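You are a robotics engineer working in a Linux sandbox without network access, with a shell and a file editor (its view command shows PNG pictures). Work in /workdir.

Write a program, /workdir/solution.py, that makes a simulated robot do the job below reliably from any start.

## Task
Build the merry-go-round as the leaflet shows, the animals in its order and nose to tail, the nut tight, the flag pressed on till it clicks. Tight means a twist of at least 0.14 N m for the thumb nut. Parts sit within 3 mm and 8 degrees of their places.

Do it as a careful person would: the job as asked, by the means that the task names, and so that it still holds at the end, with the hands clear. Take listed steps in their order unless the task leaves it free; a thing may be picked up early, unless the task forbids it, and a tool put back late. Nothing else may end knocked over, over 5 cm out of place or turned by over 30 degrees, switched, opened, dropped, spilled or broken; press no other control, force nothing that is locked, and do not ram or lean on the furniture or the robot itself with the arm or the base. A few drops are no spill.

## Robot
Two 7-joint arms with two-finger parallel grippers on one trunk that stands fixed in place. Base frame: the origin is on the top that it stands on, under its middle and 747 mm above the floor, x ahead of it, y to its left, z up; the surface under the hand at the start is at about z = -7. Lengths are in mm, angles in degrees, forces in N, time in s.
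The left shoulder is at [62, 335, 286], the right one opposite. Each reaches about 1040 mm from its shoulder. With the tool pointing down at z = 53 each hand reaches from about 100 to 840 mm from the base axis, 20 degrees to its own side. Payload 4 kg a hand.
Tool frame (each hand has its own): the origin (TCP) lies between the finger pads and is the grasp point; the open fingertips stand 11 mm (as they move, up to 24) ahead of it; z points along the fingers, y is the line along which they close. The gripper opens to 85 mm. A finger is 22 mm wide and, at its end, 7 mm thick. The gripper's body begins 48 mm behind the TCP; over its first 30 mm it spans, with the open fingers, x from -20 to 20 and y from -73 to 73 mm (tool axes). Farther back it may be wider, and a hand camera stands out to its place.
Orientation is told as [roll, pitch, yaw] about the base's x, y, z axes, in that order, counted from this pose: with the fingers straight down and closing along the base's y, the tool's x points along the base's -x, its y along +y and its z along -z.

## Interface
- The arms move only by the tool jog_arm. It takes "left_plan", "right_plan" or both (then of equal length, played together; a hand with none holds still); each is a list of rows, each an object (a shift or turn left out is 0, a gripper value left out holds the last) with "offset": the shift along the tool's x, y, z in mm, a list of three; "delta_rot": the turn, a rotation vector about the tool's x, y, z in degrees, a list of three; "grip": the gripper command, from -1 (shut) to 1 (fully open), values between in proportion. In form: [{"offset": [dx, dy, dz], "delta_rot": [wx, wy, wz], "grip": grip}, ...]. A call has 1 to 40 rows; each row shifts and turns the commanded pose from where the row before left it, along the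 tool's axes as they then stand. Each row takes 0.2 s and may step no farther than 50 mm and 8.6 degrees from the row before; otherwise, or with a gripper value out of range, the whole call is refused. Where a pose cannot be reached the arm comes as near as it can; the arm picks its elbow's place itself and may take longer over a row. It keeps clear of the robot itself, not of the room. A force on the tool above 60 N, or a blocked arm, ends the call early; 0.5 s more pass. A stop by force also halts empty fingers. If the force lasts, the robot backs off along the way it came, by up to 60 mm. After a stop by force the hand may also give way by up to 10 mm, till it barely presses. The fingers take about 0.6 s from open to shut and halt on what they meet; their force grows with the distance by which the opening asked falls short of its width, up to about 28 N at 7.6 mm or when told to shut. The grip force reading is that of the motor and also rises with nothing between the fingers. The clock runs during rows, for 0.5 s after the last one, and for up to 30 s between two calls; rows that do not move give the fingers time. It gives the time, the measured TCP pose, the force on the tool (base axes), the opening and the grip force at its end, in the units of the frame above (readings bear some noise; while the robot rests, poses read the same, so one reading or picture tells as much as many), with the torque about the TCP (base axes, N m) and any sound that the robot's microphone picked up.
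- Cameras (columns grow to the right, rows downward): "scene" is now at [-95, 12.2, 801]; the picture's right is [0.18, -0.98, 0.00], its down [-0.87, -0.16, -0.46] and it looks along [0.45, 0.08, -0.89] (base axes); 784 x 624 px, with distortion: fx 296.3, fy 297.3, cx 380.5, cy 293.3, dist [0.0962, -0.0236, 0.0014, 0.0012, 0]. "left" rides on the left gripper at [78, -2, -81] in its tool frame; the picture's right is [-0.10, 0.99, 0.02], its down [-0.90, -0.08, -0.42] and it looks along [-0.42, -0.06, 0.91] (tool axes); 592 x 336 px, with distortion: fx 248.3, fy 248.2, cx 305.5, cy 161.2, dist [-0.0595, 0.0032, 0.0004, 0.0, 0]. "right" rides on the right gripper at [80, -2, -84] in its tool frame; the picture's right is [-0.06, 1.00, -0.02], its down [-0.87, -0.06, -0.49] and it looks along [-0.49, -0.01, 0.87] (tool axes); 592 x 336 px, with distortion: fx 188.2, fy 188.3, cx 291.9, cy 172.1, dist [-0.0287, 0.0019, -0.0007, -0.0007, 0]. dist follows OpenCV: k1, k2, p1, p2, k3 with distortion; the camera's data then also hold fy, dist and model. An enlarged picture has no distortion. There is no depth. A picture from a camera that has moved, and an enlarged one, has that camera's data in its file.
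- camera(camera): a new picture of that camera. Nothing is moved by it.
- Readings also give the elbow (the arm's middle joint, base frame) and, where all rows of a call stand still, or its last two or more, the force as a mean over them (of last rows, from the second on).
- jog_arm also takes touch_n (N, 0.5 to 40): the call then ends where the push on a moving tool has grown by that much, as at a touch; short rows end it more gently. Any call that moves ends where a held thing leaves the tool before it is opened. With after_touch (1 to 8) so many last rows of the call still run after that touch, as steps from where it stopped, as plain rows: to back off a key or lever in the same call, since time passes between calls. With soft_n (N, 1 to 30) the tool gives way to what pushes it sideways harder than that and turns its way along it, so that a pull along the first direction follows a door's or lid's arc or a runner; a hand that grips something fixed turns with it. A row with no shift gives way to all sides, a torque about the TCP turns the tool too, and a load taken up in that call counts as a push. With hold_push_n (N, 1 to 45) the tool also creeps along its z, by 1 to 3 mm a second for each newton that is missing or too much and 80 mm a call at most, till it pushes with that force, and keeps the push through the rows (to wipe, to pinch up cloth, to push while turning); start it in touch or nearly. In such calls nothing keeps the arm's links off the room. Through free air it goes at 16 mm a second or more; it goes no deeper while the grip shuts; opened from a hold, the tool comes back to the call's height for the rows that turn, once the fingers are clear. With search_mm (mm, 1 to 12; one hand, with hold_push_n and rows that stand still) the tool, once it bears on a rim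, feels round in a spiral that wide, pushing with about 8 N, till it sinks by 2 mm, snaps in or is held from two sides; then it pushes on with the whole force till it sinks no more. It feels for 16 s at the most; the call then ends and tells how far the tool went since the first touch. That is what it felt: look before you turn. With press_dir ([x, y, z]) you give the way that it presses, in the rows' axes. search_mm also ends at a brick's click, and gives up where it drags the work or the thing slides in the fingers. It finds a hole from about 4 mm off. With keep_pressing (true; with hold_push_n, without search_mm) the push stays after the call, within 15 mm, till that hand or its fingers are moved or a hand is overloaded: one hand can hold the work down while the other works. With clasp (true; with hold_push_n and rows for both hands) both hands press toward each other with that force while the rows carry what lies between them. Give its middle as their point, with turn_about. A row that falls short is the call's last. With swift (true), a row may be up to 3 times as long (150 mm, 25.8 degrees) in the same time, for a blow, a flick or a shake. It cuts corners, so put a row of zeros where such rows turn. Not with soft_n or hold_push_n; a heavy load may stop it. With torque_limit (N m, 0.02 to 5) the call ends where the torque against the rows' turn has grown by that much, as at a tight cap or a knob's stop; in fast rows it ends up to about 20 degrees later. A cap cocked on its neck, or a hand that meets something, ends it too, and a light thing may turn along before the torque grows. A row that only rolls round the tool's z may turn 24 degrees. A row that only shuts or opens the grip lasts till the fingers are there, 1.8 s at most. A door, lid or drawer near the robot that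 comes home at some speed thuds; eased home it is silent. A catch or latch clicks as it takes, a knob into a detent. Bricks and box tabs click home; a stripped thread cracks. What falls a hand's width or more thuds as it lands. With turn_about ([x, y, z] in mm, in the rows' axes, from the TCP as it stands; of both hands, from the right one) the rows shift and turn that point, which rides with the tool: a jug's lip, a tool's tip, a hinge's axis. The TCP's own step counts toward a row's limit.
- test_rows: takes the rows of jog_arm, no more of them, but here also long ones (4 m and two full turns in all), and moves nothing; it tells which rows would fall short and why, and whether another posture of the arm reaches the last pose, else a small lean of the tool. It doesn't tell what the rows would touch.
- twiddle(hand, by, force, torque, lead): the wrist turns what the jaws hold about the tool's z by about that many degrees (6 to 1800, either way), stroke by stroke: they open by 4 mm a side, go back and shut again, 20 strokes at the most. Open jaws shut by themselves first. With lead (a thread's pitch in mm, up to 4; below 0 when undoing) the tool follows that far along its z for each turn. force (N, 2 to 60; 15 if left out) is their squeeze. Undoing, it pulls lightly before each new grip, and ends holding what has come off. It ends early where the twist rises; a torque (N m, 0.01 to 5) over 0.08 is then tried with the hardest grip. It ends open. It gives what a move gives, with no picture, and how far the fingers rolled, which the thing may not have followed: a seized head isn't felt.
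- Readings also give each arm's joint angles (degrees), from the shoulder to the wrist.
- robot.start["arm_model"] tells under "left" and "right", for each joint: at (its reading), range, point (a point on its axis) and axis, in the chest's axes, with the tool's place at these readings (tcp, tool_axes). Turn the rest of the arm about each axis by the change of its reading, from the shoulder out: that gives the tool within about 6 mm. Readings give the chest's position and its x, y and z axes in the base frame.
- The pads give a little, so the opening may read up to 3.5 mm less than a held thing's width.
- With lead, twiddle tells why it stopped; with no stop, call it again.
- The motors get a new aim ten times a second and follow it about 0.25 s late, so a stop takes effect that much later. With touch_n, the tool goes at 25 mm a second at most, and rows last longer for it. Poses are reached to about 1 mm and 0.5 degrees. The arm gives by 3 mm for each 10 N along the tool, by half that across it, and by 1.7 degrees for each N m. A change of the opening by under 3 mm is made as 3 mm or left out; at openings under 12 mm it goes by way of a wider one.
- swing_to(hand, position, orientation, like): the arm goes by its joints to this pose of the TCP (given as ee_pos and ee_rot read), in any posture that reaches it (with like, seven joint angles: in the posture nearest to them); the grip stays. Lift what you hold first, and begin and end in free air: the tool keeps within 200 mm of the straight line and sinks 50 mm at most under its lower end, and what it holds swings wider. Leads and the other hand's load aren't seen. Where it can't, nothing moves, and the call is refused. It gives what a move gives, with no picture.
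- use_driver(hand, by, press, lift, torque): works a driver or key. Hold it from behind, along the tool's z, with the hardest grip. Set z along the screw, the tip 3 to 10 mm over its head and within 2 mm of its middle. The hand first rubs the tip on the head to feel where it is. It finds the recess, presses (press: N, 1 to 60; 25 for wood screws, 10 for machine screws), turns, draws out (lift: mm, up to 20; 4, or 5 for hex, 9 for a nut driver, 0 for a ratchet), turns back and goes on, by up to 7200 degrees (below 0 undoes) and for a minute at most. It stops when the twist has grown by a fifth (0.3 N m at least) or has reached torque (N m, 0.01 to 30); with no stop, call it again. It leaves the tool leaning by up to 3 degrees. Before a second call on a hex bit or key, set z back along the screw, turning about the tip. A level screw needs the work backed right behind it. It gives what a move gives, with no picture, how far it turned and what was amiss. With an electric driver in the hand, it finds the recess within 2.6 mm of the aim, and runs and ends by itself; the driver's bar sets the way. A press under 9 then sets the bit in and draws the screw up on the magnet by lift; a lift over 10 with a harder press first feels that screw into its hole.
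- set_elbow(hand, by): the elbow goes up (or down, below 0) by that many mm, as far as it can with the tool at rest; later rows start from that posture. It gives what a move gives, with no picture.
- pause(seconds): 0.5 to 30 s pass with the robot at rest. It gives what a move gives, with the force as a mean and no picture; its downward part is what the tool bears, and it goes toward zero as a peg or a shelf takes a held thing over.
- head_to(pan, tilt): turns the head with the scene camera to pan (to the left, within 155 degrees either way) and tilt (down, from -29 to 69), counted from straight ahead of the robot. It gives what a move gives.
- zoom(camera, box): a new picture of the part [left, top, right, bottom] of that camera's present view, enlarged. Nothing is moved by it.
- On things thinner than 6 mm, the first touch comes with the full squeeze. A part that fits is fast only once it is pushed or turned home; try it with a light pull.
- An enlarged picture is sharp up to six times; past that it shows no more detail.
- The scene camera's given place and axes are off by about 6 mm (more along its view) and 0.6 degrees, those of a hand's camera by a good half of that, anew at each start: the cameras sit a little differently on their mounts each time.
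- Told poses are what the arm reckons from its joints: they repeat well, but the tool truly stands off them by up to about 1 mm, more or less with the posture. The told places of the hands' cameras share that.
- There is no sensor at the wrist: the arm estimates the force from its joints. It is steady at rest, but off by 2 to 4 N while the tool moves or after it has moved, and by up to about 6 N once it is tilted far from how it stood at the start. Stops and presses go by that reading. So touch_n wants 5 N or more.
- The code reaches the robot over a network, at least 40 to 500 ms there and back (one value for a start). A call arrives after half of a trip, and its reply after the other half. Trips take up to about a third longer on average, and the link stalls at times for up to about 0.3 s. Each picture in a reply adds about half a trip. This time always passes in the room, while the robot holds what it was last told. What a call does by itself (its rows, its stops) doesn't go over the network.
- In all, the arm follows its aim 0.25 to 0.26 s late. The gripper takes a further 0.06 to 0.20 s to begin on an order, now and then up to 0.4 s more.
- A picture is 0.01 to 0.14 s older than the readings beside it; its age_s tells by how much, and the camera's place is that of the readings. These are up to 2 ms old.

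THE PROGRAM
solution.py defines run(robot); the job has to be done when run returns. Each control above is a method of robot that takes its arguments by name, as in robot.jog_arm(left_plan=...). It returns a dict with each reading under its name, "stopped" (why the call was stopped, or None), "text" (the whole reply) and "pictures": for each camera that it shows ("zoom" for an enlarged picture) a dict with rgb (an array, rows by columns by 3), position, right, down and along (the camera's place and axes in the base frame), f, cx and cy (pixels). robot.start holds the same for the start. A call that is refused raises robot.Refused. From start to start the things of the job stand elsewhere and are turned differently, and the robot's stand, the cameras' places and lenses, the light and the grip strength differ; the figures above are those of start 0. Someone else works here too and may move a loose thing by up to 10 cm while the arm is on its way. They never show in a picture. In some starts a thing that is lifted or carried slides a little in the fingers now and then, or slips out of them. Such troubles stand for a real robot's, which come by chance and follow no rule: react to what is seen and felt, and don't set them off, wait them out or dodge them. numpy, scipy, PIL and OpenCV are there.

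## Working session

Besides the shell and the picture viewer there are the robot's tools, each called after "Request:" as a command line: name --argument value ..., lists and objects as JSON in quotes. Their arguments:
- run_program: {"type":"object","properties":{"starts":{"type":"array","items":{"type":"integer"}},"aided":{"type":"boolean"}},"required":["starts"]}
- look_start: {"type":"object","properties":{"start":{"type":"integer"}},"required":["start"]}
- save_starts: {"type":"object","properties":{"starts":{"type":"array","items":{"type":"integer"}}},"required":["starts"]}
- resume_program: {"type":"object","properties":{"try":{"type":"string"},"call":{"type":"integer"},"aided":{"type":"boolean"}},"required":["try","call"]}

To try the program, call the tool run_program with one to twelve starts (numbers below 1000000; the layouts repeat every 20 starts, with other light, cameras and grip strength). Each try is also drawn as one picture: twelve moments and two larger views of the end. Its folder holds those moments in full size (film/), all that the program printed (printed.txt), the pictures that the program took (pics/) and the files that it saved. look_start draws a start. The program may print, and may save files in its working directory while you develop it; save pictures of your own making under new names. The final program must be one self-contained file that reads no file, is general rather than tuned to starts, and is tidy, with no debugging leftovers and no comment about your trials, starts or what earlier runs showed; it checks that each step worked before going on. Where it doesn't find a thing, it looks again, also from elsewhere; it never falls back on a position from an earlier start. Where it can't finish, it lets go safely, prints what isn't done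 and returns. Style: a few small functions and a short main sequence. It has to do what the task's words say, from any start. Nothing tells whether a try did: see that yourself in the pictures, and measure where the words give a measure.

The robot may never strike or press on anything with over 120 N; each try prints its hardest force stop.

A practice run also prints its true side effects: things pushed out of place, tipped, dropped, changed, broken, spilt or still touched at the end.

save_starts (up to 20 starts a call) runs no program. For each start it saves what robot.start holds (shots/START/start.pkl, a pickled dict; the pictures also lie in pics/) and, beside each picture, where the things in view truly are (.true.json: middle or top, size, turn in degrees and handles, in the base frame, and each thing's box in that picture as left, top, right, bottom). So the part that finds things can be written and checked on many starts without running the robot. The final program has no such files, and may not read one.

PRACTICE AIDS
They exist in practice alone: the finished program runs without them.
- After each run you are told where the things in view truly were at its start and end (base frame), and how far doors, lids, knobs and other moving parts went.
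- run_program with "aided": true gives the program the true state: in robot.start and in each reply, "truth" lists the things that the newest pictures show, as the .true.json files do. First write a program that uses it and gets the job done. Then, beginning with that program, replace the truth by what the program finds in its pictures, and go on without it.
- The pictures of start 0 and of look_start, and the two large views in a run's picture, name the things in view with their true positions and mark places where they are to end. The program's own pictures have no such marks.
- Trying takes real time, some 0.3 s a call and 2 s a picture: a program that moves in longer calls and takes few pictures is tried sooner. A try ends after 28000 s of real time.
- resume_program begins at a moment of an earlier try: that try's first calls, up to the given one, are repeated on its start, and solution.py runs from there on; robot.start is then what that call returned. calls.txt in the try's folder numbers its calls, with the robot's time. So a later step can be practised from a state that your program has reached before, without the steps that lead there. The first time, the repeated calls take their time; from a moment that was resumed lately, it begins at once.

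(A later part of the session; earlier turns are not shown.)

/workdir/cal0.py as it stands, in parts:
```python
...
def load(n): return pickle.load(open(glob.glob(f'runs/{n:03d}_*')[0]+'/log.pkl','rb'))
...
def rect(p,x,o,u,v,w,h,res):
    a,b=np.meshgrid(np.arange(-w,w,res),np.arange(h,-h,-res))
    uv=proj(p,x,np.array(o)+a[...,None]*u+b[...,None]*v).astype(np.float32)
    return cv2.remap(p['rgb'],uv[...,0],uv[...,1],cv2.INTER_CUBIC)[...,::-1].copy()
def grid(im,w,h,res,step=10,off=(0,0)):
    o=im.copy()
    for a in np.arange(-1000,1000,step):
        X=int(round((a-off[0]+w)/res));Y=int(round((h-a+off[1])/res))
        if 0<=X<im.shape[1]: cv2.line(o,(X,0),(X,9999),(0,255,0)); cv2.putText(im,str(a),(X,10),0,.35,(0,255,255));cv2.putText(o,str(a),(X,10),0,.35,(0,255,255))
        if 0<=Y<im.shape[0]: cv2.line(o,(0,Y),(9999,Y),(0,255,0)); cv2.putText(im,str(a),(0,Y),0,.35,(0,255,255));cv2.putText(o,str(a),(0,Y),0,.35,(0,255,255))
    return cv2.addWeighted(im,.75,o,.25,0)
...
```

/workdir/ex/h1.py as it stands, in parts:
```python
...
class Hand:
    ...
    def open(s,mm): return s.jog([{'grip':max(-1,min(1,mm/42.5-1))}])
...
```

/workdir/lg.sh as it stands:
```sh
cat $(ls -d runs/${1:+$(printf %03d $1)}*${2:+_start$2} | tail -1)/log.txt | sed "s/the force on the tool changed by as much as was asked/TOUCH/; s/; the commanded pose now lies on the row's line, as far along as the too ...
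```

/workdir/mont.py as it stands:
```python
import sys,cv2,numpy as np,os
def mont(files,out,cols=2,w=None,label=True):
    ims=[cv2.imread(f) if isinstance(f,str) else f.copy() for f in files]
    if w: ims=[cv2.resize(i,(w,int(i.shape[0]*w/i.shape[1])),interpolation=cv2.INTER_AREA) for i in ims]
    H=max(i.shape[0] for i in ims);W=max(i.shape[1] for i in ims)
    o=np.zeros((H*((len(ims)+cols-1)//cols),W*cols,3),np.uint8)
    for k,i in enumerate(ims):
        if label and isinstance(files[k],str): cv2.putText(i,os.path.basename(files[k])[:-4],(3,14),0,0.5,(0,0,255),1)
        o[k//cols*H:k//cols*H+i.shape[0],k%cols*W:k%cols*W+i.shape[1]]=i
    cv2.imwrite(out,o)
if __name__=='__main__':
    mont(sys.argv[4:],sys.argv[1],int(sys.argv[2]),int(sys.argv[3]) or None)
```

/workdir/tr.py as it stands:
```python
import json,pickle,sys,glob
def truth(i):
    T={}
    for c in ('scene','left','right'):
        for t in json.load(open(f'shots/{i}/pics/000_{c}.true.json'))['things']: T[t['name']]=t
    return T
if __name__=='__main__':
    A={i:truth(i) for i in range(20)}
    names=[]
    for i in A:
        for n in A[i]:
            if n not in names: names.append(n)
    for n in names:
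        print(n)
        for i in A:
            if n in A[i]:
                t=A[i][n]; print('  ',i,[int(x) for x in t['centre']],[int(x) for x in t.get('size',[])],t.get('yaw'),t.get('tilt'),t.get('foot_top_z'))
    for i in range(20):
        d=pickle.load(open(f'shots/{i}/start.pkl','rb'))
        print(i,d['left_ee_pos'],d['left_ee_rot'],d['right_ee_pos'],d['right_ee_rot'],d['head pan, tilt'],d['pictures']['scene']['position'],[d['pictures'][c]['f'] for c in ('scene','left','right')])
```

Request:
run_program --starts '[0,1,3,4,5,6,9,11,12,14,15,17]' --aided true

```text
start 0: the program ran to its end; ended at 137 s after 84 calls; force stops 0; side effects: none; picture: runs/017_start0/film.png
truly, at the start (base frame, mm): merry-go-round base middle [280.0, 15.0, 70.0], turned -97.0 degrees; round deck middle [336.0, 220.0, 14.0], turned -119.0 degrees; cone roof middle [217.0, 384.0, 14.0], turned 86.0 degrees; wooden horse middle [354.0, -213.0, 27.0], turned -166.0 degrees; wooden elephant middle [388.0, -343.0, 24.0], turned 14.0 degrees; wooden parrot middle [337.0, -148.0, 26.0], turned 14.0 degrees; wooden fish middle [370.0, -278.0, 26.0], turned -166.0 degrees; brass collar middle [233.0, -339.0, -3.0], turned 114.0 degrees; wooden column middle [274.0, -202.0, 27.0], turned 136.0 degrees; thumb nut middle [384.0, -117.0, -1.0], turned 167.0 degrees; wooden flag middle [459.0, -226.0, -1.0], turned 67.0 degrees; printed napkin middle [594.0, -407.0, 25.0], its own corners [[632.0, -385.0, 0.0], [607.0, -481.0, 6.0], [516.0, -355.0, 37.0], [592.0, -323.0, -7.0]], 18% lying open; leaflet middle [581.0, -15.0, 125.0], turned -91.0 degrees; plywood rack middle [325.0, -255.0, -1.0], turned -76.0 degrees; plywood board middle [334.0, 300.0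, -4.0], turned -84.0 degrees
truly, at the end (base frame, mm): merry-go-round base middle [351.0, -19.0, 70.0], turned -98.0 degrees; round deck middle [336.0, 220.0, 14.0], turned -119.0 degrees; cone roof middle [217.0, 384.0, 14.0], turned 86.0 degrees; wooden horse middle [354.0, -213.0, 27.0], turned -166.0 degrees; wooden elephant middle [388.0, -343.0, 24.0], turned 14.0 degrees; wooden parrot middle [337.0, -148.0, 26.0], turned 14.0 degrees; wooden fish middle [370.0, -278.0, 26.0], turned -166.0 degrees; brass collar middle [233.0, -339.0, -3.0], turned 114.0 degrees; wooden column middle [274.0, -202.0, 27.0], turned 136.0 degrees; thumb nut middle [384.0, -117.0, -1.0], turned 167.0 degrees; wooden flag middle [459.0, -226.0, -1.0], turned 67.0 degrees; printed napkin middle [594.0, -407.0, 25.0], its own corners [[632.0, -385.0, 0.0], [607.0, -481.0, 6.0], [516.0, -355.0, 37.0], [592.0, -323.0, -7.0]], 18% lying open; plywood board middle [334.0, 300.0, -4.0], turned -84.0 degrees; yellow t-shirt middle [609.0, 401.0, 28.0], its own corners (two of the hem, then the upper outer ends) [[688.0, 403.0, -2.0], [616.0, 397.0, -2.0], [563.0, 501.0, -2.0], [661.0, 322.0, -2.0]], the middle of its top edge [526.0, 426.0, 2.0], 20% lying open; plastic tub middle [612.0, 410.0, 38.0], turned -92.0 degrees; plywood rack middle [325.0, -255.0, -1.0], turned -76.0 degrees

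start 1: the program ran to its end; ended at 175 s after 86 calls; force stops 0; side effects: none; picture: runs/017_start1/film.png
truly, at the start (base frame, mm): merry-go-round base middle [249.0, 9.0, 72.0], turned -79.0 degrees; round deck middle [253.0, 415.0, 17.0], turned 91.0 degrees; cone roof middle [294.0, 241.0, 19.0], turned -74.0 degrees; wooden horse middle [405.0, -361.0, 30.0], turned 12.0 degrees; wooden elephant middle [359.0, -167.0, 27.0], turned -168.0 degrees; wooden parrot middle [374.0, -232.0, 29.0], turned 17.0 degrees; wooden fish middle [390.0, -296.0, 29.0], turned 12.0 degrees; brass collar middle [399.0, -52.0, 1.0], turned -87.0 degrees; wooden column middle [281.0, -262.0, 30.0], turned 58.0 degrees; thumb nut middle [371.0, 1.0, 2.0], turned 116.0 degrees; wooden flag middle [208.0, -221.0, 8.0], turned 57.0 degrees; leaflet middle [549.0, 18.0, 129.0], turned -85.0 degrees; printed napkin middle [612.0, -362.0, 29.0], its own corners [[646.0, -334.0, 4.0], [636.0, -433.0, 10.0], [526.0, -323.0, 40.0], [597.0, -279.0, -4.0]], 18% lying open; plywood board middle [288.0, 307.0, 0.0], turned -81.0 degrees; plywood rack middle [345.0, -272.0, 3.0], turned -78.0 degrees
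truly, at the end (base frame, mm): merry-go-round base middle [249.0, 9.0, 72.0], turned -79.0 degrees; round deck middle [253.0, 415.0, 17.0], turned 91.0 degrees; cone roof middle [294.0, 241.0, 19.0], turned -74.0 degrees; wooden horse middle [405.0, -361.0, 30.0], turned 12.0 degrees; wooden elephant middle [359.0, -167.0, 27.0], turned -168.0 degrees; wooden parrot middle [374.0, -232.0, 29.0], turned 17.0 degrees; wooden fish middle [390.0, -296.0, 29.0], turned 12.0 degrees; brass collar middle [399.0, -52.0, 1.0], turned -87.0 degrees; wooden column middle [281.0, -262.0, 30.0], turned 58.0 degrees; thumb nut middle [371.0, 1.0, 2.0], turned 116.0 degrees; wooden flag middle [208.0, -221.0, 8.0], turned 57.0 degrees; yellow t-shirt middle [503.0, 439.0, 32.0], its own corners (two of the hem, then the upper outer ends) [[581.0, 453.0, 1.0], [510.0, 436.0, 1.0], [442.0, 531.0, 1.0], [567.0, 369.0, 1.0]], the middle of its top edge [417.0, 451.0, 5.0], 20% lying open; plastic tub middle [505.0, 449.0, 40.0], turned -83.0 degrees; plywood rack middle [345.0, -272.0, 3.0], turned -78.0 degrees; plywood board middle [288.0, 307.0, 0.0], turned -81.0 degrees; printed napkin middle [612.0, -362.0, 29.0], its own corners [[646.0, -334.0, 4.0], [636.0, -433.0, 10.0], [526.0, -323.0, 40.0], [597.0, -279.0, -4.0]], 18% lying open

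start 3: the program ran to its end; ended at 149 s after 83 calls; force stops 0; side effects: none; picture: runs/017_start3/film.png
truly, at the start (base frame, mm): merry-go-round base middle [239.0, 60.0, 66.0], turned -92.0 degrees; round deck middle [305.0, 442.0, 13.0], turned 15.0 degrees; cone roof middle [300.0, 289.0, 15.0], turned 61.0 degrees; wooden horse middle [322.0, -193.0, 25.0], turned 172.0 degrees; wooden elephant middle [329.0, -129.0, 22.0], turned 172.0 degrees; wooden parrot middle [314.0, -257.0, 24.0], turned 170.0 degrees; wooden fish middle [305.0, -321.0, 24.0], turned 172.0 degrees; brass collar middle [70.0, -138.0, -3.0], turned 116.0 degrees; wooden column middle [247.0, -197.0, 25.0], turned -86.0 degrees; thumb nut middle [370.0, -256.0, -2.0], turned -9.0 degrees; wooden flag middle [254.0, -373.0, -2.0], turned -26.0 degrees; printed napkin middle [519.0, -368.0, 25.0], its own corners [[557.0, -347.0, -1.0], [529.0, -442.0, 6.0], [442.0, -313.0, 36.0], [519.0, -283.0, -8.0]], 18% lying open; leaflet middle [525.0, 41.0, 125.0], turned -97.0 degrees; plywood rack middle [281.0, -220.0, -2.0], turned -98.0 degrees
truly, at the end (base frame, mm): merry-go-round base middle [239.0, 60.0, 66.0], turned -92.0 degrees; round deck middle [305.0, 442.0, 13.0], turned 15.0 degrees; cone roof middle [300.0, 289.0, 15.0], turned 61.0 degrees; wooden horse middle [322.0, -193.0, 25.0], turned 172.0 degrees; wooden elephant middle [329.0, -129.0, 22.0], turned 172.0 degrees; wooden parrot middle [314.0, -257.0, 24.0], turned 170.0 degrees; wooden fish middle [305.0, -321.0, 24.0], turned 172.0 degrees; brass collar middle [70.0, -138.0, -3.0], turned 116.0 degrees; wooden column middle [247.0, -197.0, 25.0], turned -86.0 degrees; thumb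 nut middle [370.0, -256.0, -2.0], turned -9.0 degrees; wooden flag middle [254.0, -373.0, -2.0], turned -26.0 degrees; printed napkin middle [519.0, -368.0, 25.0], its own corners [[557.0, -347.0, -1.0], [529.0, -442.0, 6.0], [442.0, -313.0, 36.0], [519.0, -283.0, -8.0]], 18% lying open; yellow t-shirt middle [562.0, 439.0, 28.0], its own corners (two of the hem, then the upper outer ends) [[642.0, 438.0, -3.0], [569.0, 435.0, -3.0], [520.0, 541.0, -3.0], [612.0, 359.0, -3.0]], the middle of its top edge [480.0, 468.0, 1.0], 20% lying open; plywood board middle [312.0, 374.0, -4.0], turned -80.0 degrees; plastic tub middle [566.0, 448.0, 37.0], turned -94.0 degrees; plywood rack middle [281.0, -220.0, -2.0], turned -98.0 degrees

start 4: the program ran to its end; ended at 172 s after 86 calls; force stops 0; side effects: none; picture: runs/017_start4/film.png
truly, at the start (base frame, mm): merry-go-round base middle [284.0, 5.0, 85.0], turned -92.0 degrees; round deck middle [306.0, 183.0, 21.0], turned -23.0 degrees; cone roof middle [275.0, 370.0, 23.0], turned 40.0 degrees; wooden horse middle [390.0, -270.0, 37.0], turned -173.0 degrees; wooden elephant middle [401.0, -344.0, 34.0], turned 7.0 degrees; wooden parrot middle [371.0, -121.0, 36.0], turned 7.0 degrees; wooden fish middle [381.0, -196.0, 36.0], turned -173.0 degrees; brass collar middle [218.0, -226.0, 4.0], turned 136.0 degrees; wooden column middle [303.0, -190.0, 37.0], turned 160.0 degrees; thumb nut middle [289.0, -128.0, 21.0], turned -133.0 degrees; wooden flag middle [473.0, -186.0, 6.0], turned 94.0 degrees; leaflet middle [557.0, 23.0, 131.0], turned -80.0 degrees; plywood rack middle [343.0, -238.0, 6.0], turned -83.0 degrees; printed napkin middle [607.0, -384.0, 32.0], its own corners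 [[642.0, -358.0, 6.0], [628.0, -456.0, 12.0], [524.0, -341.0, 43.0], [595.0, -301.0, -1.0]], 18% lying open; plywood board middle [287.0, 271.0, 3.0], turned -84.0 degrees
truly, at the end (base frame, mm): merry-go-round base middle [284.0, 5.0, 85.0], turned -92.0 degrees; round deck middle [306.0, 183.0, 21.0], turned -23.0 degrees; cone roof middle [275.0, 370.0, 23.0], turned 40.0 degrees; wooden horse middle [390.0, -270.0, 37.0], turned -173.0 degrees; wooden elephant middle [401.0, -344.0, 34.0], turned 7.0 degrees; wooden parrot middle [371.0, -121.0, 36.0], turned 7.0 degrees; wooden fish middle [381.0, -196.0, 36.0], turned -173.0 degrees; brass collar middle [218.0, -226.0, 4.0], turned 136.0 degrees; wooden column middle [303.0, -190.0, 37.0], turned 160.0 degrees; thumb nut middle [289.0, -128.0, 21.0], turned -133.0 degrees; wooden flag middle [473.0, -186.0, 6.0], turned 94.0 degrees; yellow t-shirt middle [532.0, 420.0, 34.0], its own corners (two of the hem, then the upper outer ends) [[611.0, 431.0, 4.0], [539.0, 417.0, 4.0], [475.0, 514.0, 4.0], [593.0, 348.0, 4.0]], the middle of its top edge [447.0, 436.0, 8.0], 20% lying open; plastic tub middle [534.0, 430.0, 41.0], turned -86.0 degrees; printed napkin middle [607.0, -384.0, 32.0], its own corners [[642.0, -358.0, 6.0], [628.0, -456.0, 12.0], [524.0, -341.0, 43.0], [595.0, -301.0, -1.0]], 18% lying open; plywood rack middle [343.0, -238.0, 6.0], turned -83.0 degrees; plywood board middle [287.0, 271.0, 3.0], turned -84.0 degrees

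start 5: the program ran to its end; ended at 142 s after 85 calls; force stops 0; side effects: none; picture: runs/017_start5/film.png
truly, at the start (base frame, mm): merry-go-round base middle [285.0, 83.0, 73.0], turned -81.0 degrees; round deck middle [343.0, 481.0, 16.0], turned -55.0 degrees; cone roof middle [323.0, 279.0, 18.0], turned 138.0 degrees; wooden horse middle [379.0, -227.0, 30.0], turned 167.0 degrees; wooden elephant middle [405.0, -95.0, 27.0], turned 171.0 degrees; wooden parrot middle [394.0, -161.0, 28.0], turned 168.0 degrees; wooden fish middle [363.0, -293.0, 28.0], turned -13.0 degrees; brass collar middle [121.0, -249.0, 0.0], turned -108.0 degrees; wooden column middle [327.0, -152.0, 30.0], turned 123.0 degrees; thumb nut middle [407.0, 103.0, 1.0], turned -89.0 degrees; wooden flag middle [378.0, -295.0, 15.0], turned -156.0 degrees; leaflet middle [592.0, 61.0, 127.0], turned -97.0 degrees; printed napkin middle [599.0, -316.0, 28.0], its own corners [[637.0, -294.0, 2.0], [613.0, -390.0, 8.0], [521.0, -265.0, 39.0], [596.0, -232.0, -5.0]], 18% lying open; plywood rack middle [348.0, -186.0, 2.0], turned -103.0 degrees; plywood board middle [366.0, 369.0, -1.0], turned -96.0 degrees
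truly, at the end (base frame, mm): merry-go-round base middle [285.0, 83.0, 73.0], turned -81.0 degrees; round deck middle [343.0, 481.0, 16.0], turned -55.0 degrees; cone roof middle [323.0, 279.0, 18.0], turned 138.0 degrees; wooden horse middle [379.0, -227.0, 30.0], turned 167.0 degrees; wooden elephant middle [405.0, -95.0, 27.0], turned 171.0 degrees; wooden parrot middle [394.0, -161.0, 28.0], turned 168.0 degrees; wooden fish middle [363.0, -293.0, 28.0], turned -13.0 degrees; brass collar middle [121.0, -249.0, 0.0], turned -108.0 degrees; wooden column middle [327.0, -152.0, 30.0], turned 123.0 degrees; thumb nut middle [407.0, 103.0, 1.0], turned -89.0 degrees; wooden flag middle [378.0, -295.0, 15.0], turned -156.0 degrees; plywood board middle [366.0, 369.0, -1.0], turned -96.0 degrees; yellow t-shirt middle [609.0, 492.0, 31.0], its own corners (two of the hem, then the upper outer ends) [[688.0, 494.0, 1.0], [616.0, 488.0, 0.0], [562.0, 591.0, 0.0], [662.0, 414.0, 0.0]], the middle of its top edge [526.0, 517.0, 4.0], 20% lying open; printed napkin middle [599.0, -316.0, 28.0], its own corners [[637.0, -294.0, 2.0], [613.0, -390.0, 8.0], [521.0, -265.0, 39.0], [596.0, -232.0, -5.0]], 18% lying open; plastic tub middle [612.0, 501.0, 43.0], turned -92.0 degrees; plywood rack middle [348.0, -186.0, 2.0], turned -103.0 degrees

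start 6: the program ran to its end; ended at 123 s after 75 calls; force stops 0; side effects: none; picture: runs/017_start6/film.png
truly, at the start (base frame, mm): merry-go-round base middle [195.0, 124.0, 68.0], turned -95.0 degrees; round deck middle [195.0, 480.0, 12.0], turned 85.0 degrees; cone roof middle [219.0, 315.0, 14.0], turned 155.0 degrees; wooden horse middle [323.0, -145.0, 25.0], turned -176.0 degrees; wooden elephant middle [330.0, -212.0, 23.0], turned 4.0 degrees; wooden parrot middle [314.0, -12.0, 24.0], turned 4.0 degrees; wooden fish middle [319.0, -78.0, 24.0], turned 7.0 degrees; brass collar middle [169.0, -299.0, -4.0], turned -74.0 degrees; wooden column middle [243.0, -102.0, 25.0], turned 91.0 degrees; thumb nut middle [312.0, 59.0, -3.0], turned 11.0 degrees; wooden flag middle [152.0, -192.0, 3.0], turned 104.0 degrees; leaflet middle [492.0, 124.0, 124.0], turned -81.0 degrees; printed napkin middle [529.0, -267.0, 24.0], its own corners [[565.0, -242.0, -1.0], [549.0, -340.0, 5.0], [447.0, -223.0, 35.0], [519.0, -184.0, -9.0]], 18% lying open; plywood rack middle [283.0, -114.0, -2.0], turned -86.0 degrees; plywood board middle [242.0, 411.0, -5.0], turned -83.0 degrees
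truly, at the end (base frame, mm): merry-go-round base middle [195.0, 124.0, 68.0], turned -95.0 degrees; round deck middle [195.0, 480.0, 12.0], turned 85.0 degrees; cone roof middle [219.0, 315.0, 14.0], turned 155.0 degrees; wooden horse middle [323.0, -145.0, 25.0], turned -176.0 degrees; wooden elephant middle [330.0, -212.0, 23.0], turned 4.0 degrees; wooden parrot middle [314.0, -12.0, 24.0], turned 4.0 degrees; wooden fish middle [319.0, -78.0, 24.0], turned 7.0 degrees; brass collar middle [169.0, -299.0, -4.0], turned -74.0 degrees; wooden column middle [243.0, -102.0, 25.0], turned 91.0 degrees; thumb nut middle [312.0, 59.0, -3.0], turned 11.0 degrees; wooden flag middle [152.0, -192.0, 3.0], turned 104.0 degrees; yellow t-shirt middle [473.0, 539.0, 27.0], its own corners (two of the hem, then the upper outer ends) [[552.0, 548.0, -3.0], [481.0, 535.0, -3.0], [419.0, 634.0, -4.0], [532.0, 465.0, -4.0]], the middle of its top edge [388.0, 557.0, 0.0], 20% lying open; plastic tub middle [476.0, 548.0, 38.0], turned -87.0 degrees; printed napkin middle [529.0, -267.0, 24.0], its own corners [[565.0, -242.0, -1.0], [549.0, -340.0, 5.0], [447.0, -223.0, 35.0], [519.0, -184.0, -9.0]], 18% lying open; plywood board middle [242.0, 411.0, -5.0], turned -83.0 degrees; leaflet middle [492.0, 124.0, 124.0], turned -81.0 degrees

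start 9: the program ran to its end; ended at 133 s after 81 calls; force stops 0; side effects: none; picture: runs/017_start9/film.png
truly, at the start (base frame, mm): merry-go-round base middle [258.0, 95.0, 75.0], turned -97.0 degrees; round deck middle [227.0, 518.0, 15.0], turned 46.0 degrees; cone roof middle [317.0, 320.0, 17.0], turned -144.0 degrees; wooden horse middle [375.0, -137.0, 29.0], turned 171.0 degrees; wooden elephant middle [385.0, -66.0, 26.0], turned 171.0 degrees; wooden parrot middle [363.0, -208.0, 28.0], turned -9.0 degrees; wooden fish middle [354.0, -280.0, 28.0], turned 171.0 degrees; brass collar middle [341.0, -43.0, 12.0], turned 57.0 degrees; wooden column middle [289.0, -102.0, 29.0], turned -59.0 degrees; thumb nut middle [224.0, -317.0, -1.0], turned -175.0 degrees; wooden flag middle [203.0, -238.0, -1.0], turned 103.0 degrees; leaflet middle [539.0, 74.0, 125.0], turned -89.0 degrees; plywood rack middle [329.0, -166.0, 0.0], turned -99.0 degrees; printed napkin middle [578.0, -311.0, 25.0], its own corners [[614.0, -287.0, 0.0], [596.0, -384.0, 6.0], [496.0, -265.0, 37.0], [569.0, -228.0, -7.0]], 18% lying open; plywood board middle [296.0, 375.0, -4.0], turned -87.0 degrees; yellow t-shirt middle [534.0, 495.0, 28.0], its own corners (two of the hem, then the upper outer ends) [[613.0, 503.0, -2.0], [541.0, 492.0, -2.0], [481.0, 592.0, -3.0], [592.0, 421.0, -3.0]], the middle of its top edge [449.0, 515.0, 1.0], 20% lying open
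truly, at the end (base frame, mm): merry-go-round base middle [258.0, 95.0, 75.0], turned -97.0 degrees; round deck middle [227.0, 518.0, 15.0], turned 46.0 degrees; cone roof middle [317.0, 320.0, 17.0], turned -144.0 degrees; wooden horse middle [375.0, -137.0, 29.0], turned 171.0 degrees; wooden elephant middle [385.0, -66.0, 26.0], turned 171.0 degrees; wooden parrot middle [363.0, -208.0, 28.0], turned -9.0 degrees; wooden fish middle [354.0, -280.0, 28.0], turned 171.0 degrees; brass collar middle [341.0, -43.0, 12.0], turned 57.0 degrees; wooden column middle [289.0, -102.0, 29.0], turned -59.0 degrees; thumb nut middle [224.0, -317.0, -1.0], turned -175.0 degrees; wooden flag middle [203.0, -238.0, -1.0], turned 103.0 degrees; yellow t-shirt middle [534.0, 495.0, 28.0], its own corners (two of the hem, then the upper outer ends) [[613.0, 503.0, -2.0], [541.0, 492.0, -2.0], [481.0, 592.0, -3.0], [592.0, 421.0, -3.0]], the middle of its top edge [449.0, 515.0, 1.0], 20% lying open; plastic tub middle [537.0, 505.0, 35.0], turned -88.0 degrees; plywood board middle [296.0, 375.0, -4.0], turned -87.0 degrees; printed napkin middle [578.0, -311.0, 25.0], its own corners [[614.0, -287.0, 0.0], [596.0, -384.0, 6.0], [496.0, -265.0, 37.0], [569.0, -228.0, -7.0]], 18% lying open; plywood rack middle [329.0, -166.0, 0.0], turned -99.0 degrees

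start 11: the program ran to its end; ended at 129 s after 81 calls; force stops 0; side effects: none; picture: runs/017_start11/film.png
truly, at the start (base frame, mm): merry-go-round base middle [257.0, -89.0, 66.0], turned -99.0 degrees; round deck middle [335.0, 155.0, 11.0], turned 132.0 degrees; cone roof middle [245.0, 347.0, 13.0], turned 57.0 degrees; wooden horse middle [372.0, -300.0, 24.0], turned -2.0 degrees; wooden elephant middle [369.0, -234.0, 22.0], turned -180.0 degrees; wooden parrot middle [371.0, -366.0, 23.0], turned 0.0 degrees; wooden fish middle [373.0, -432.0, 23.0], turned 177.0 degrees; brass collar middle [427.0, -131.0, -5.0], turned -15.0 degrees; wooden column middle [290.0, -324.0, 24.0], turned 177.0 degrees; thumb nut middle [205.0, -424.0, -3.0], turned 99.0 degrees; wooden flag middle [212.0, -235.0, 0.0], turned 138.0 degrees; leaflet middle [565.0, -53.0, 123.0], turned -88.0 degrees; printed napkin middle [592.0, -475.0, 23.0], its own corners [[629.0, -451.0, -2.0], [609.0, -548.0, 4.0], [512.0, -426.0, 35.0], [586.0, -391.0, -9.0]], 18% lying open; plywood rack middle [334.0, -333.0, -3.0], turned -90.0 degrees; plywood board middle [333.0, 226.0, -6.0], turned -89.0 degrees
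truly, at the end (base frame, mm): merry-go-round base middle [257.0, -89.0, 66.0], turned -99.0 degrees; round deck middle [335.0, 155.0, 11.0], turned 132.0 degrees; cone roof middle [245.0, 347.0, 13.0], turned 57.0 degrees; wooden horse middle [372.0, -300.0, 24.0], turned -2.0 degrees; wooden elephant middle [369.0, -234.0, 22.0], turned -180.0 degrees; wooden parrot middle [371.0, -366.0, 23.0], turned 0.0 degrees; wooden fish middle [373.0, -432.0, 23.0], turned 177.0 degrees; brass collar middle [427.0, -131.0, -5.0], turned -15.0 degrees; wooden column middle [290.0, -324.0, 24.0], turned 177.0 degrees; thumb nut middle [205.0, -424.0, -3.0], turned 99.0 degrees; wooden flag middle [212.0, -235.0, 0.0], turned 138.0 degrees; plywood rack middle [334.0, -333.0, -3.0], turned -90.0 degrees; yellow t-shirt middle [571.0, 333.0, 26.0], its own corners (two of the hem, then the upper outer ends) [[650.0, 339.0, -4.0], [578.0, 330.0, -4.0], [521.0, 431.0, -5.0], [627.0, 257.0, -5.0]], the middle of its top edge [487.0, 355.0, -1.0], 20% lying open; printed napkin middle [592.0, -475.0, 23.0], its own corners [[629.0, -451.0, -2.0], [609.0, -548.0, 4.0], [512.0, -426.0, 35.0], [586.0, -391.0, -9.0]], 18% lying open; plastic tub middle [574.0, 343.0, 34.0], turned -89.0 degrees; plywood board middle [333.0, 226.0, -6.0], turned -89.0 degrees

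start 12: the program ran to its end; ended at 144 s after 87 calls; force stops 0; side effects: none; picture: runs/017_start12/film.png
truly, at the start (base frame, mm): merry-go-round base middle [280.0, 71.0, 81.0], turned -86.0 degrees; round deck middle [349.0, 458.0, 17.0], turned 91.0 degrees; cone roof middle [341.0, 264.0, 20.0], turned 111.0 degrees; wooden horse middle [392.0, -224.0, 33.0], turned -175.0 degrees; wooden elephant middle [387.0, -74.0, 30.0], turned -179.0 degrees; wooden parrot middle [396.0, -299.0, 32.0], turned 175.0 degrees; wooden fish middle [392.0, -149.0, 32.0], turned -179.0 degrees; brass collar middle [419.0, -119.0, 15.0], turned 6.0 degrees; wooden column middle [304.0, -134.0, 33.0], turned -131.0 degrees; thumb nut middle [366.0, -358.0, 2.0], turned -174.0 degrees; wooden flag middle [431.0, -67.0, 9.0], turned -99.0 degrees; leaflet middle [574.0, 78.0, 127.0], turned -89.0 degrees; printed napkin middle [606.0, -329.0, 27.0], its own corners [[643.0, -305.0, 2.0], [623.0, -402.0, 8.0], [525.0, -281.0, 39.0], [599.0, -245.0, -5.0]], 18% lying open; plywood board middle [361.0, 357.0, -1.0], turned -86.0 degrees; plywood rack middle [350.0, -187.0, 2.0], turned -89.0 degrees; yellow t-shirt middle [578.0, 478.0, 31.0], its own corners (two of the hem, then the upper outer ends) [[657.0, 485.0, 0.0], [585.0, 475.0, 0.0], [527.0, 576.0, 0.0], [634.0, 403.0, 0.0]], the middle of its top edge [494.0, 500.0, 4.0], 20% lying open
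truly, at the end (base frame, mm): merry-go-round base middle [280.0, 71.0, 81.0], turned -86.0 degrees; round deck middle [349.0, 458.0, 17.0], turned 91.0 degrees; cone roof middle [341.0, 264.0, 20.0], turned 111.0 degrees; wooden horse middle [392.0, -224.0, 33.0], turned -175.0 degrees; wooden elephant middle [387.0, -74.0, 30.0], turned -179.0 degrees; wooden parrot middle [396.0, -299.0, 32.0], turned 175.0 degrees; wooden fish middle [392.0, -149.0, 32.0], turned -179.0 degrees; brass collar middle [419.0, -119.0, 15.0], turned 6.0 degrees; wooden column middle [304.0, -134.0, 33.0], turned -131.0 degrees; thumb nut middle [366.0, -358.0, 2.0], turned -174.0 degrees; wooden flag middle [431.0, -67.0, 9.0], turned -99.0 degrees; plywood board middle [361.0, 357.0, -1.0], turned -86.0 degrees; yellow t-shirt middle [578.0, 478.0, 31.0], its own corners (two of the hem, then the upper outer ends) [[657.0, 485.0, 0.0], [585.0, 475.0, 0.0], [527.0, 576.0, 0.0], [634.0, 403.0, 0.0]], the middle of its top edge [494.0, 500.0, 4.0], 20% lying open; plastic tub middle [581.0, 488.0, 41.0], turned -89.0 degrees; printed napkin middle [606.0, -329.0, 27.0], its own corners [[643.0, -305.0, 2.0], [623.0, -402.0, 8.0], [525.0, -281.0, 39.0], [599.0, -245.0, -5.0]], 18% lying open; plywood rack middle [350.0, -187.0, 2.0], turned -89.0 degrees

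start 14: the program ran to its end; ended at 167 s after 83 calls; force stops 0; side effects: none; picture: runs/017_start14/film.png
truly, at the start (base frame, mm): merry-go-round base middle [244.0, 65.0, 67.0], turned -58.0 degrees; round deck middle [225.0, 473.0, 12.0], turned -134.0 degrees; cone roof middle [256.0, 244.0, 14.0], turned -146.0 degrees; wooden horse middle [323.0, -223.0, 24.0], turned -178.0 degrees; wooden elephant middle [327.0, -289.0, 22.0], turned 2.0 degrees; wooden parrot middle [318.0, -90.0, 23.0], turned 2.0 degrees; wooden fish middle [321.0, -157.0, 23.0], turned 4.0 degrees; wooden column middle [232.0, -136.0, 24.0], turned -117.0 degrees; wooden flag middle [416.0, -222.0, 1.0], turned -163.0 degrees; leaflet middle [506.0, 65.0, 123.0], turned -78.0 degrees; printed napkin middle [552.0, -340.0, 23.0], its own corners [[588.0, -315.0, -2.0], [572.0, -412.0, 4.0], [470.0, -295.0, 35.0], [543.0, -256.0, -9.0]], 18% lying open; plywood board middle [253.0, 335.0, -6.0], turned -85.0 degrees; plywood rack middle [284.0, -191.0, -3.0], turned -88.0 degrees
truly, at the end (base frame, mm): merry-go-round base middle [244.0, 65.0, 67.0], turned -58.0 degrees; round deck middle [225.0, 473.0, 12.0], turned -134.0 degrees; cone roof middle [256.0, 244.0, 14.0], turned -146.0 degrees; wooden horse middle [323.0, -223.0, 24.0], turned -178.0 degrees; wooden elephant middle [327.0, -289.0, 22.0], turned 2.0 degrees; wooden parrot middle [318.0, -90.0, 23.0], turned 2.0 degrees; wooden fish middle [321.0, -157.0, 23.0], turned 4.0 degrees; brass collar middle [142.0, -197.0, -5.0], turned -30.0 degrees; wooden column middle [232.0, -136.0, 24.0], turned -117.0 degrees; thumb nut middle [145.0, -114.0, -3.0], turned -134.0 degrees;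 wooden flag middle [416.0, -222.0, 1.0], turned -163.0 degrees; yellow t-shirt middle [498.0, 466.0, 26.0], its own corners (two of the hem, then the upper outer ends) [[577.0, 475.0, -4.0], [505.0, 463.0, -5.0], [444.0, 562.0, -5.0], [557.0, 393.0, -5.0]], the middle of its top edge [413.0, 485.0, -1.0], 20% lying open; plastic tub middle [501.0, 476.0, 33.0], turned -87.0 degrees; printed napkin middle [552.0, -340.0, 23.0], its own corners [[588.0, -315.0, -2.0], [572.0, -412.0, 4.0], [470.0, -295.0, 35.0], [543.0, -256.0, -9.0]], 18% lying open; plywood board middle [253.0, 335.0, -6.0], turned -85.0 degrees; plywood rack middle [284.0, -191.0, -3.0], turned -88.0 degrees

start 15: the program ran to its end; ended at 123 s after 83 calls; force stops 0; side effects: none; picture: runs/017_start15/film.png
truly, at the start (base frame, mm): merry-go-round base middle [263.0, -51.0, 73.0], turned -99.0 degrees; round deck middle [365.0, 308.0, 17.0], turned -62.0 degrees; cone roof middle [325.0, 138.0, 19.0], turned 141.0 degrees; wooden horse middle [353.0, -324.0, 30.0], turned -175.0 degrees; wooden elephant middle [361.0, -391.0, 27.0], turned 5.0 degrees; wooden parrot middle [341.0, -189.0, 29.0], turned 5.0 degrees; wooden fish middle [347.0, -256.0, 28.0], turned -175.0 degrees; brass collar middle [225.0, -507.0, 0.0], turned 1.0 degrees; wooden column middle [276.0, -266.0, 30.0], turned -162.0 degrees; thumb nut middle [252.0, -318.0, 15.0], turned -76.0 degrees; wooden flag middle [381.0, -365.0, 15.0], turned -69.0 degrees; leaflet middle [552.0, -58.0, 128.0], turned -105.0 degrees; printed napkin middle [530.0, -474.0, 28.0], its own corners [[569.0, -455.0, 3.0], [537.0, -549.0, 9.0], [456.0, -416.0, 40.0], [534.0, -390.0, -5.0]], 18% lying open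; plywood rack middle [312.0, -293.0, 2.0], turned -85.0 degrees
truly, at the end (base frame, mm): merry-go-round base middle [217.0, -13.0, 73.0], turned -97.0 degrees; round deck middle [365.0, 308.0, 17.0], turned -62.0 degrees; cone roof middle [325.0, 138.0, 19.0], turned 141.0 degrees; wooden horse middle [353.0, -324.0, 30.0], turned -175.0 degrees; wooden elephant middle [361.0, -391.0, 27.0], turned 5.0 degrees; wooden parrot middle [341.0, -189.0, 29.0], turned 5.0 degrees; wooden fish middle [347.0, -256.0, 28.0], turned -175.0 degrees; brass collar middle [225.0, -507.0, 0.0], turned 1.0 degrees; wooden column middle [276.0, -266.0, 30.0], turned -162.0 degrees; thumb nut middle [252.0, -318.0, 15.0], turned -76.0 degrees; wooden flag middle [381.0, -365.0, 15.0], turned -69.0 degrees; printed napkin middle [530.0, -474.0, 28.0], its own corners [[569.0, -455.0, 3.0], [537.0, -549.0, 9.0], [456.0, -416.0, 40.0], [534.0, -390.0, -5.0]], 18% lying open; plywood rack middle [312.0, -293.0, 2.0], turned -85.0 degrees; yellow t-shirt middle [607.0, 331.0, 31.0], its own corners (two of the hem, then the upper outer ends) [[687.0, 326.0, 1.0], [614.0, 326.0, 1.0], [569.0, 434.0, 1.0], [654.0, 248.0, 1.0]], the middle of its top edge [526.0, 363.0, 4.0], 20% lying open; plywood board middle [360.0, 244.0, -1.0], turned -87.0 degrees; plastic tub middle [612.0, 339.0, 44.0], turned -96.0 degrees

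start 17: the program ran to its end; ended at 146 s after 85 calls; force stops 0; side effects: none; picture: runs/017_start17/film.png
truly, at the start (base frame, mm): merry-go-round base middle [259.0, 101.0, 86.0], turned -84.0 degrees; round deck middle [274.0, 265.0, 22.0], turned 180.0 degrees; cone roof middle [252.0, 580.0, 22.0], turned -180.0 degrees; wooden horse middle [377.0, -119.0, 38.0], turned -175.0 degrees; wooden elephant middle [368.0, -43.0, 35.0], turned -173.0 degrees; wooden parrot middle [384.0, -194.0, 37.0], turned 5.0 degrees; wooden fish middle [393.0, -270.0, 36.0], turned -175.0 degrees; brass collar middle [191.0, -349.0, 4.0], turned 81.0 degrees; wooden column middle [310.0, -115.0, 38.0], turned 125.0 degrees; thumb nut middle [191.0, -69.0, 6.0], turned 163.0 degrees; wooden flag middle [325.0, -5.0, 14.0], turned 34.0 degrees; leaflet middle [552.0, 102.0, 132.0], turned -88.0 degrees; plywood board middle [302.0, 395.0, 3.0], turned -85.0 degrees; yellow t-shirt middle [520.0, 527.0, 35.0], its own corners (two of the hem, then the upper outer ends) [[599.0, 538.0, 4.0], [528.0, 524.0, 4.0], [463.0, 620.0, 4.0], [582.0, 455.0, 4.0]], the middle of its top edge [435.0, 542.0, 8.0], 20% lying open; plastic tub middle [523.0, 536.0, 42.0], turned -85.0 degrees; plywood rack middle [338.0, -160.0, 7.0], turned -85.0 degrees
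truly, at the end (base frame, mm): merry-go-round base middle [259.0, 101.0, 86.0], turned -84.0 degrees; round deck middle [274.0, 265.0, 22.0], turned 180.0 degrees; cone roof middle [252.0, 580.0, 22.0], turned -180.0 degrees; wooden horse middle [377.0, -119.0, 38.0], turned -175.0 degrees; wooden elephant middle [368.0, -43.0, 35.0], turned -173.0 degrees; wooden parrot middle [384.0, -194.0, 37.0], turned 5.0 degrees; wooden fish middle [393.0, -270.0, 36.0], turned -175.0 degrees; brass collar middle [191.0, -349.0, 4.0], turned 81.0 degrees; wooden column middle [310.0, -115.0, 38.0], turned 125.0 degrees; thumb nut middle [191.0, -69.0, 6.0], turned 163.0 degrees; wooden flag middle [325.0, -5.0, 14.0], turned 34.0 degrees; yellow t-shirt middle [520.0, 527.0, 35.0], its own corners (two of the hem, then the upper outer ends) [[599.0, 538.0, 4.0], [528.0, 524.0, 4.0], [463.0, 620.0, 4.0], [582.0, 455.0, 4.0]], the middle of its top edge [435.0, 542.0, 8.0], 20% lying open; plywood board middle [302.0, 395.0, 3.0], turned -85.0 degrees; plastic tub middle [523.0, 536.0, 42.0], turned -85.0 degrees; printed napkin middle [602.0, -277.0, 32.0], its own corners [[637.0, -251.0, 6.0], [624.0, -349.0, 13.0], [518.0, -235.0, 43.0], [590.0, -194.0, -1.0]], 18% lying open; plywood rack middle [338.0, -160.0, 7.0], turned -85.0 degrees
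```

```bash
cd /workdir; bash lg.sh 17 11 | cut -c1-230 | head -12
```

```text
park [400. 420. 349.9] [ 0.1 -0.1 180. ] F [ 1.5 -1.6 -0.3] w 85.2 q [-11 6 5 93 0 82 16] ['9.2']
park [ 399.8 -419.9 350.2] [ 0. 0. 179.8] F [0. 0.5 0.1] w 85.2 q [-10 5 6 93 -1 82 16] ['18.0']
swivel [ 392.3 -135. 230.3] [ -0.2 -20. 160.4] F [ 1.2 -0.8 1.2] w 85.2 q [ 44 57 -20 34 5 107 -37] ['27.9']
raised [ 392.5 -134.9 230.4] [ -0.2 -20. 160.4] F [ 1.2 -0.2 0.3] w 85.2 q [ 46 56 -10 34 -2 107 -34] ['29.2', 'left hand out of reach, approached as far as the arm can: row 1']
cal [ 392.5 -134.9 230.4] [ -0.2 -20. 160.4] F [ 1.2 -0.2 0.3] w 85.2 q [ 46 56 -10 34 -2 107 -34] ['29.2', 'left hand out of reach, approached as far as the arm can: row 1']
swivel [ 250.4 -195.4 197. ] [ 0. -19.9 84.9] F [ 0.9 -0.7 0.4] w 85.2 q [ 69 56 -15 42 18 102 16] ['34.1']
raised [ 250.4 -195.2 197. ] [ 0. -19.8 84.9] F [ 1.2 -0.7 0.3] w 85.2 q [ 69 56 -15 42 18 102 16] ['34.9', 'left hand out of reach, approached as far as the arm can: row 1']
cal [ 250.4 -195.2 197. ] [ 0. -19.8 84.9] F [ 1.2 -0.7 0.3] w 85.2 q [ 69 56 -15 42 18 102 16] ['34.9', 'left hand out of reach, approached as far as the arm can: row 1']
swivel [277.2 -77. 241.1] [ 0.1 24.9 35.3] F [ 2. -1.4 0.6] w 85.2 q [ 18 33 -44 90 -3 64 89] ['39.8']
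raised [277.3 -77.2 241.2] [ 0.1 24.9 35.3] F [ 1.7 -0.9 0.6] w 85.2 q [ 28 29 -27 90 -13 66 98] ['41.3', 'left hand out of reach, approached as far as the arm can: row 1']
cal [277.3 -77.2 241.2] [ 0.1 24.9 35.3] F [ 1.7 -0.9 0.6] w 85.2 q [ 28 29 -27 90 -13 66 98] ['41.3', 'left hand out of reach, approached as far as the arm can: row 1']
cal [ 279.9 -131.4 215.9] [ 0.1 0. 115.3] F [ 0.9 -0.4 1.6] w 85.2 q [63 32 -2 81 1 68 -1] ['46.0']
```

```bash
cd /workdir && python - <<'E'
import pickle,glob,numpy as np,cv2
from mont import mont
ims=[]
for r in sorted(glob.glob('runs/01[67]_*'))[:12]:
    L=pickle.load(open(r+'/log.pkl','rb')); c=[p for p in L if p['tag']=='cal' and p['hand']=='right']
    ims.append(np.ascontiguousarray(c[1]['rgb'][::-1,::-1,::-1][:,140:452]))
mont(ims,'v/a.png',4)
E
```

```text
(no output)
```

View /workdir/v/a.png

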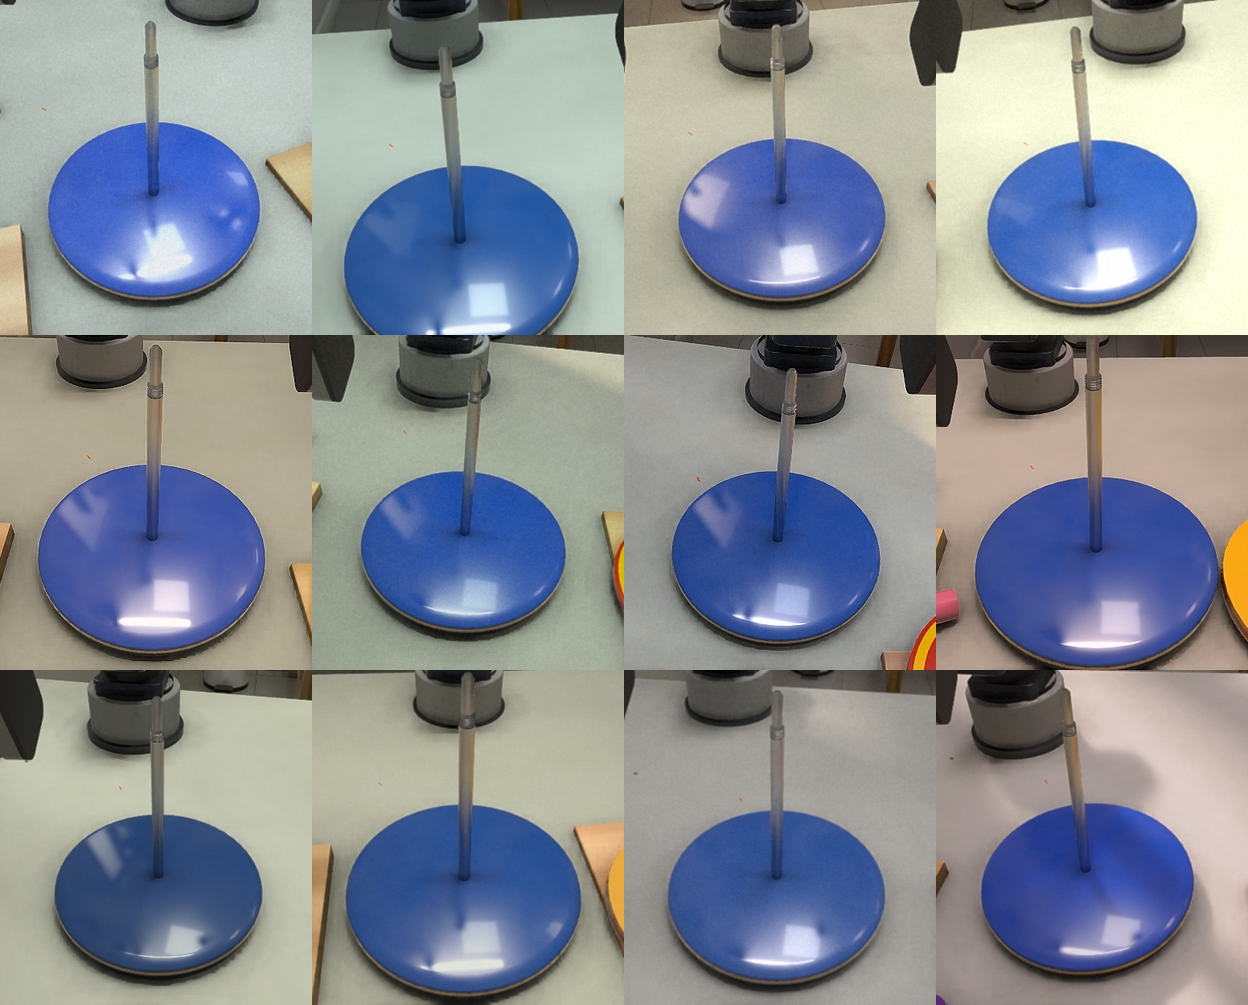

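```bash
cd /workdir && python - <<'E'
from cal0 import *
from mont import mont
from tr import truth
L=load(4);x=np.load('x4.npy');T=truth(10);ims=[];s=157.2/156
for k in range(15,19):
    p=L[k];t=T['wooden '+p['tag']];a=np.radians(t['yaw']);u=np.array([np.cos(a),np.sin(a),0]);n=np.array([-u[1],u[0],0]);o=np.array([*t['centre'][:2],10.6])+u*[0,-3,.6,.7][k-15]
    n*=np.sign(n@(p['position']-o))
    ims.append(grid(cv2.convertScaleAbs(rect(p,x,o+5*n+[0,0,27*s],u*s,np.array([0,0,s]),29,29,.1),alpha=1.7),29,29,.1,5,(0,27)))
mont(ims,'v/a.png',2)
p=load(10)[1]['rgb'][::-1,::-1,::-1]; a=cv2.resize(p[60:160,65:265],None,fx=4,fy=4,interpolation=cv2.INTER_CUBIC)
p=load(4)[33]['rgb'][::-1,::-1,::-1]; b=cv2.resize(p[20:220,370:570],None,fx=2,fy=2,interpolation=cv2.INTER_CUBIC)
cv2.imwrite('v/b.png',cv2.convertScaleAbs(np.hstack([a,b]),alpha=1.4))
E
```

```text
(no output)
```

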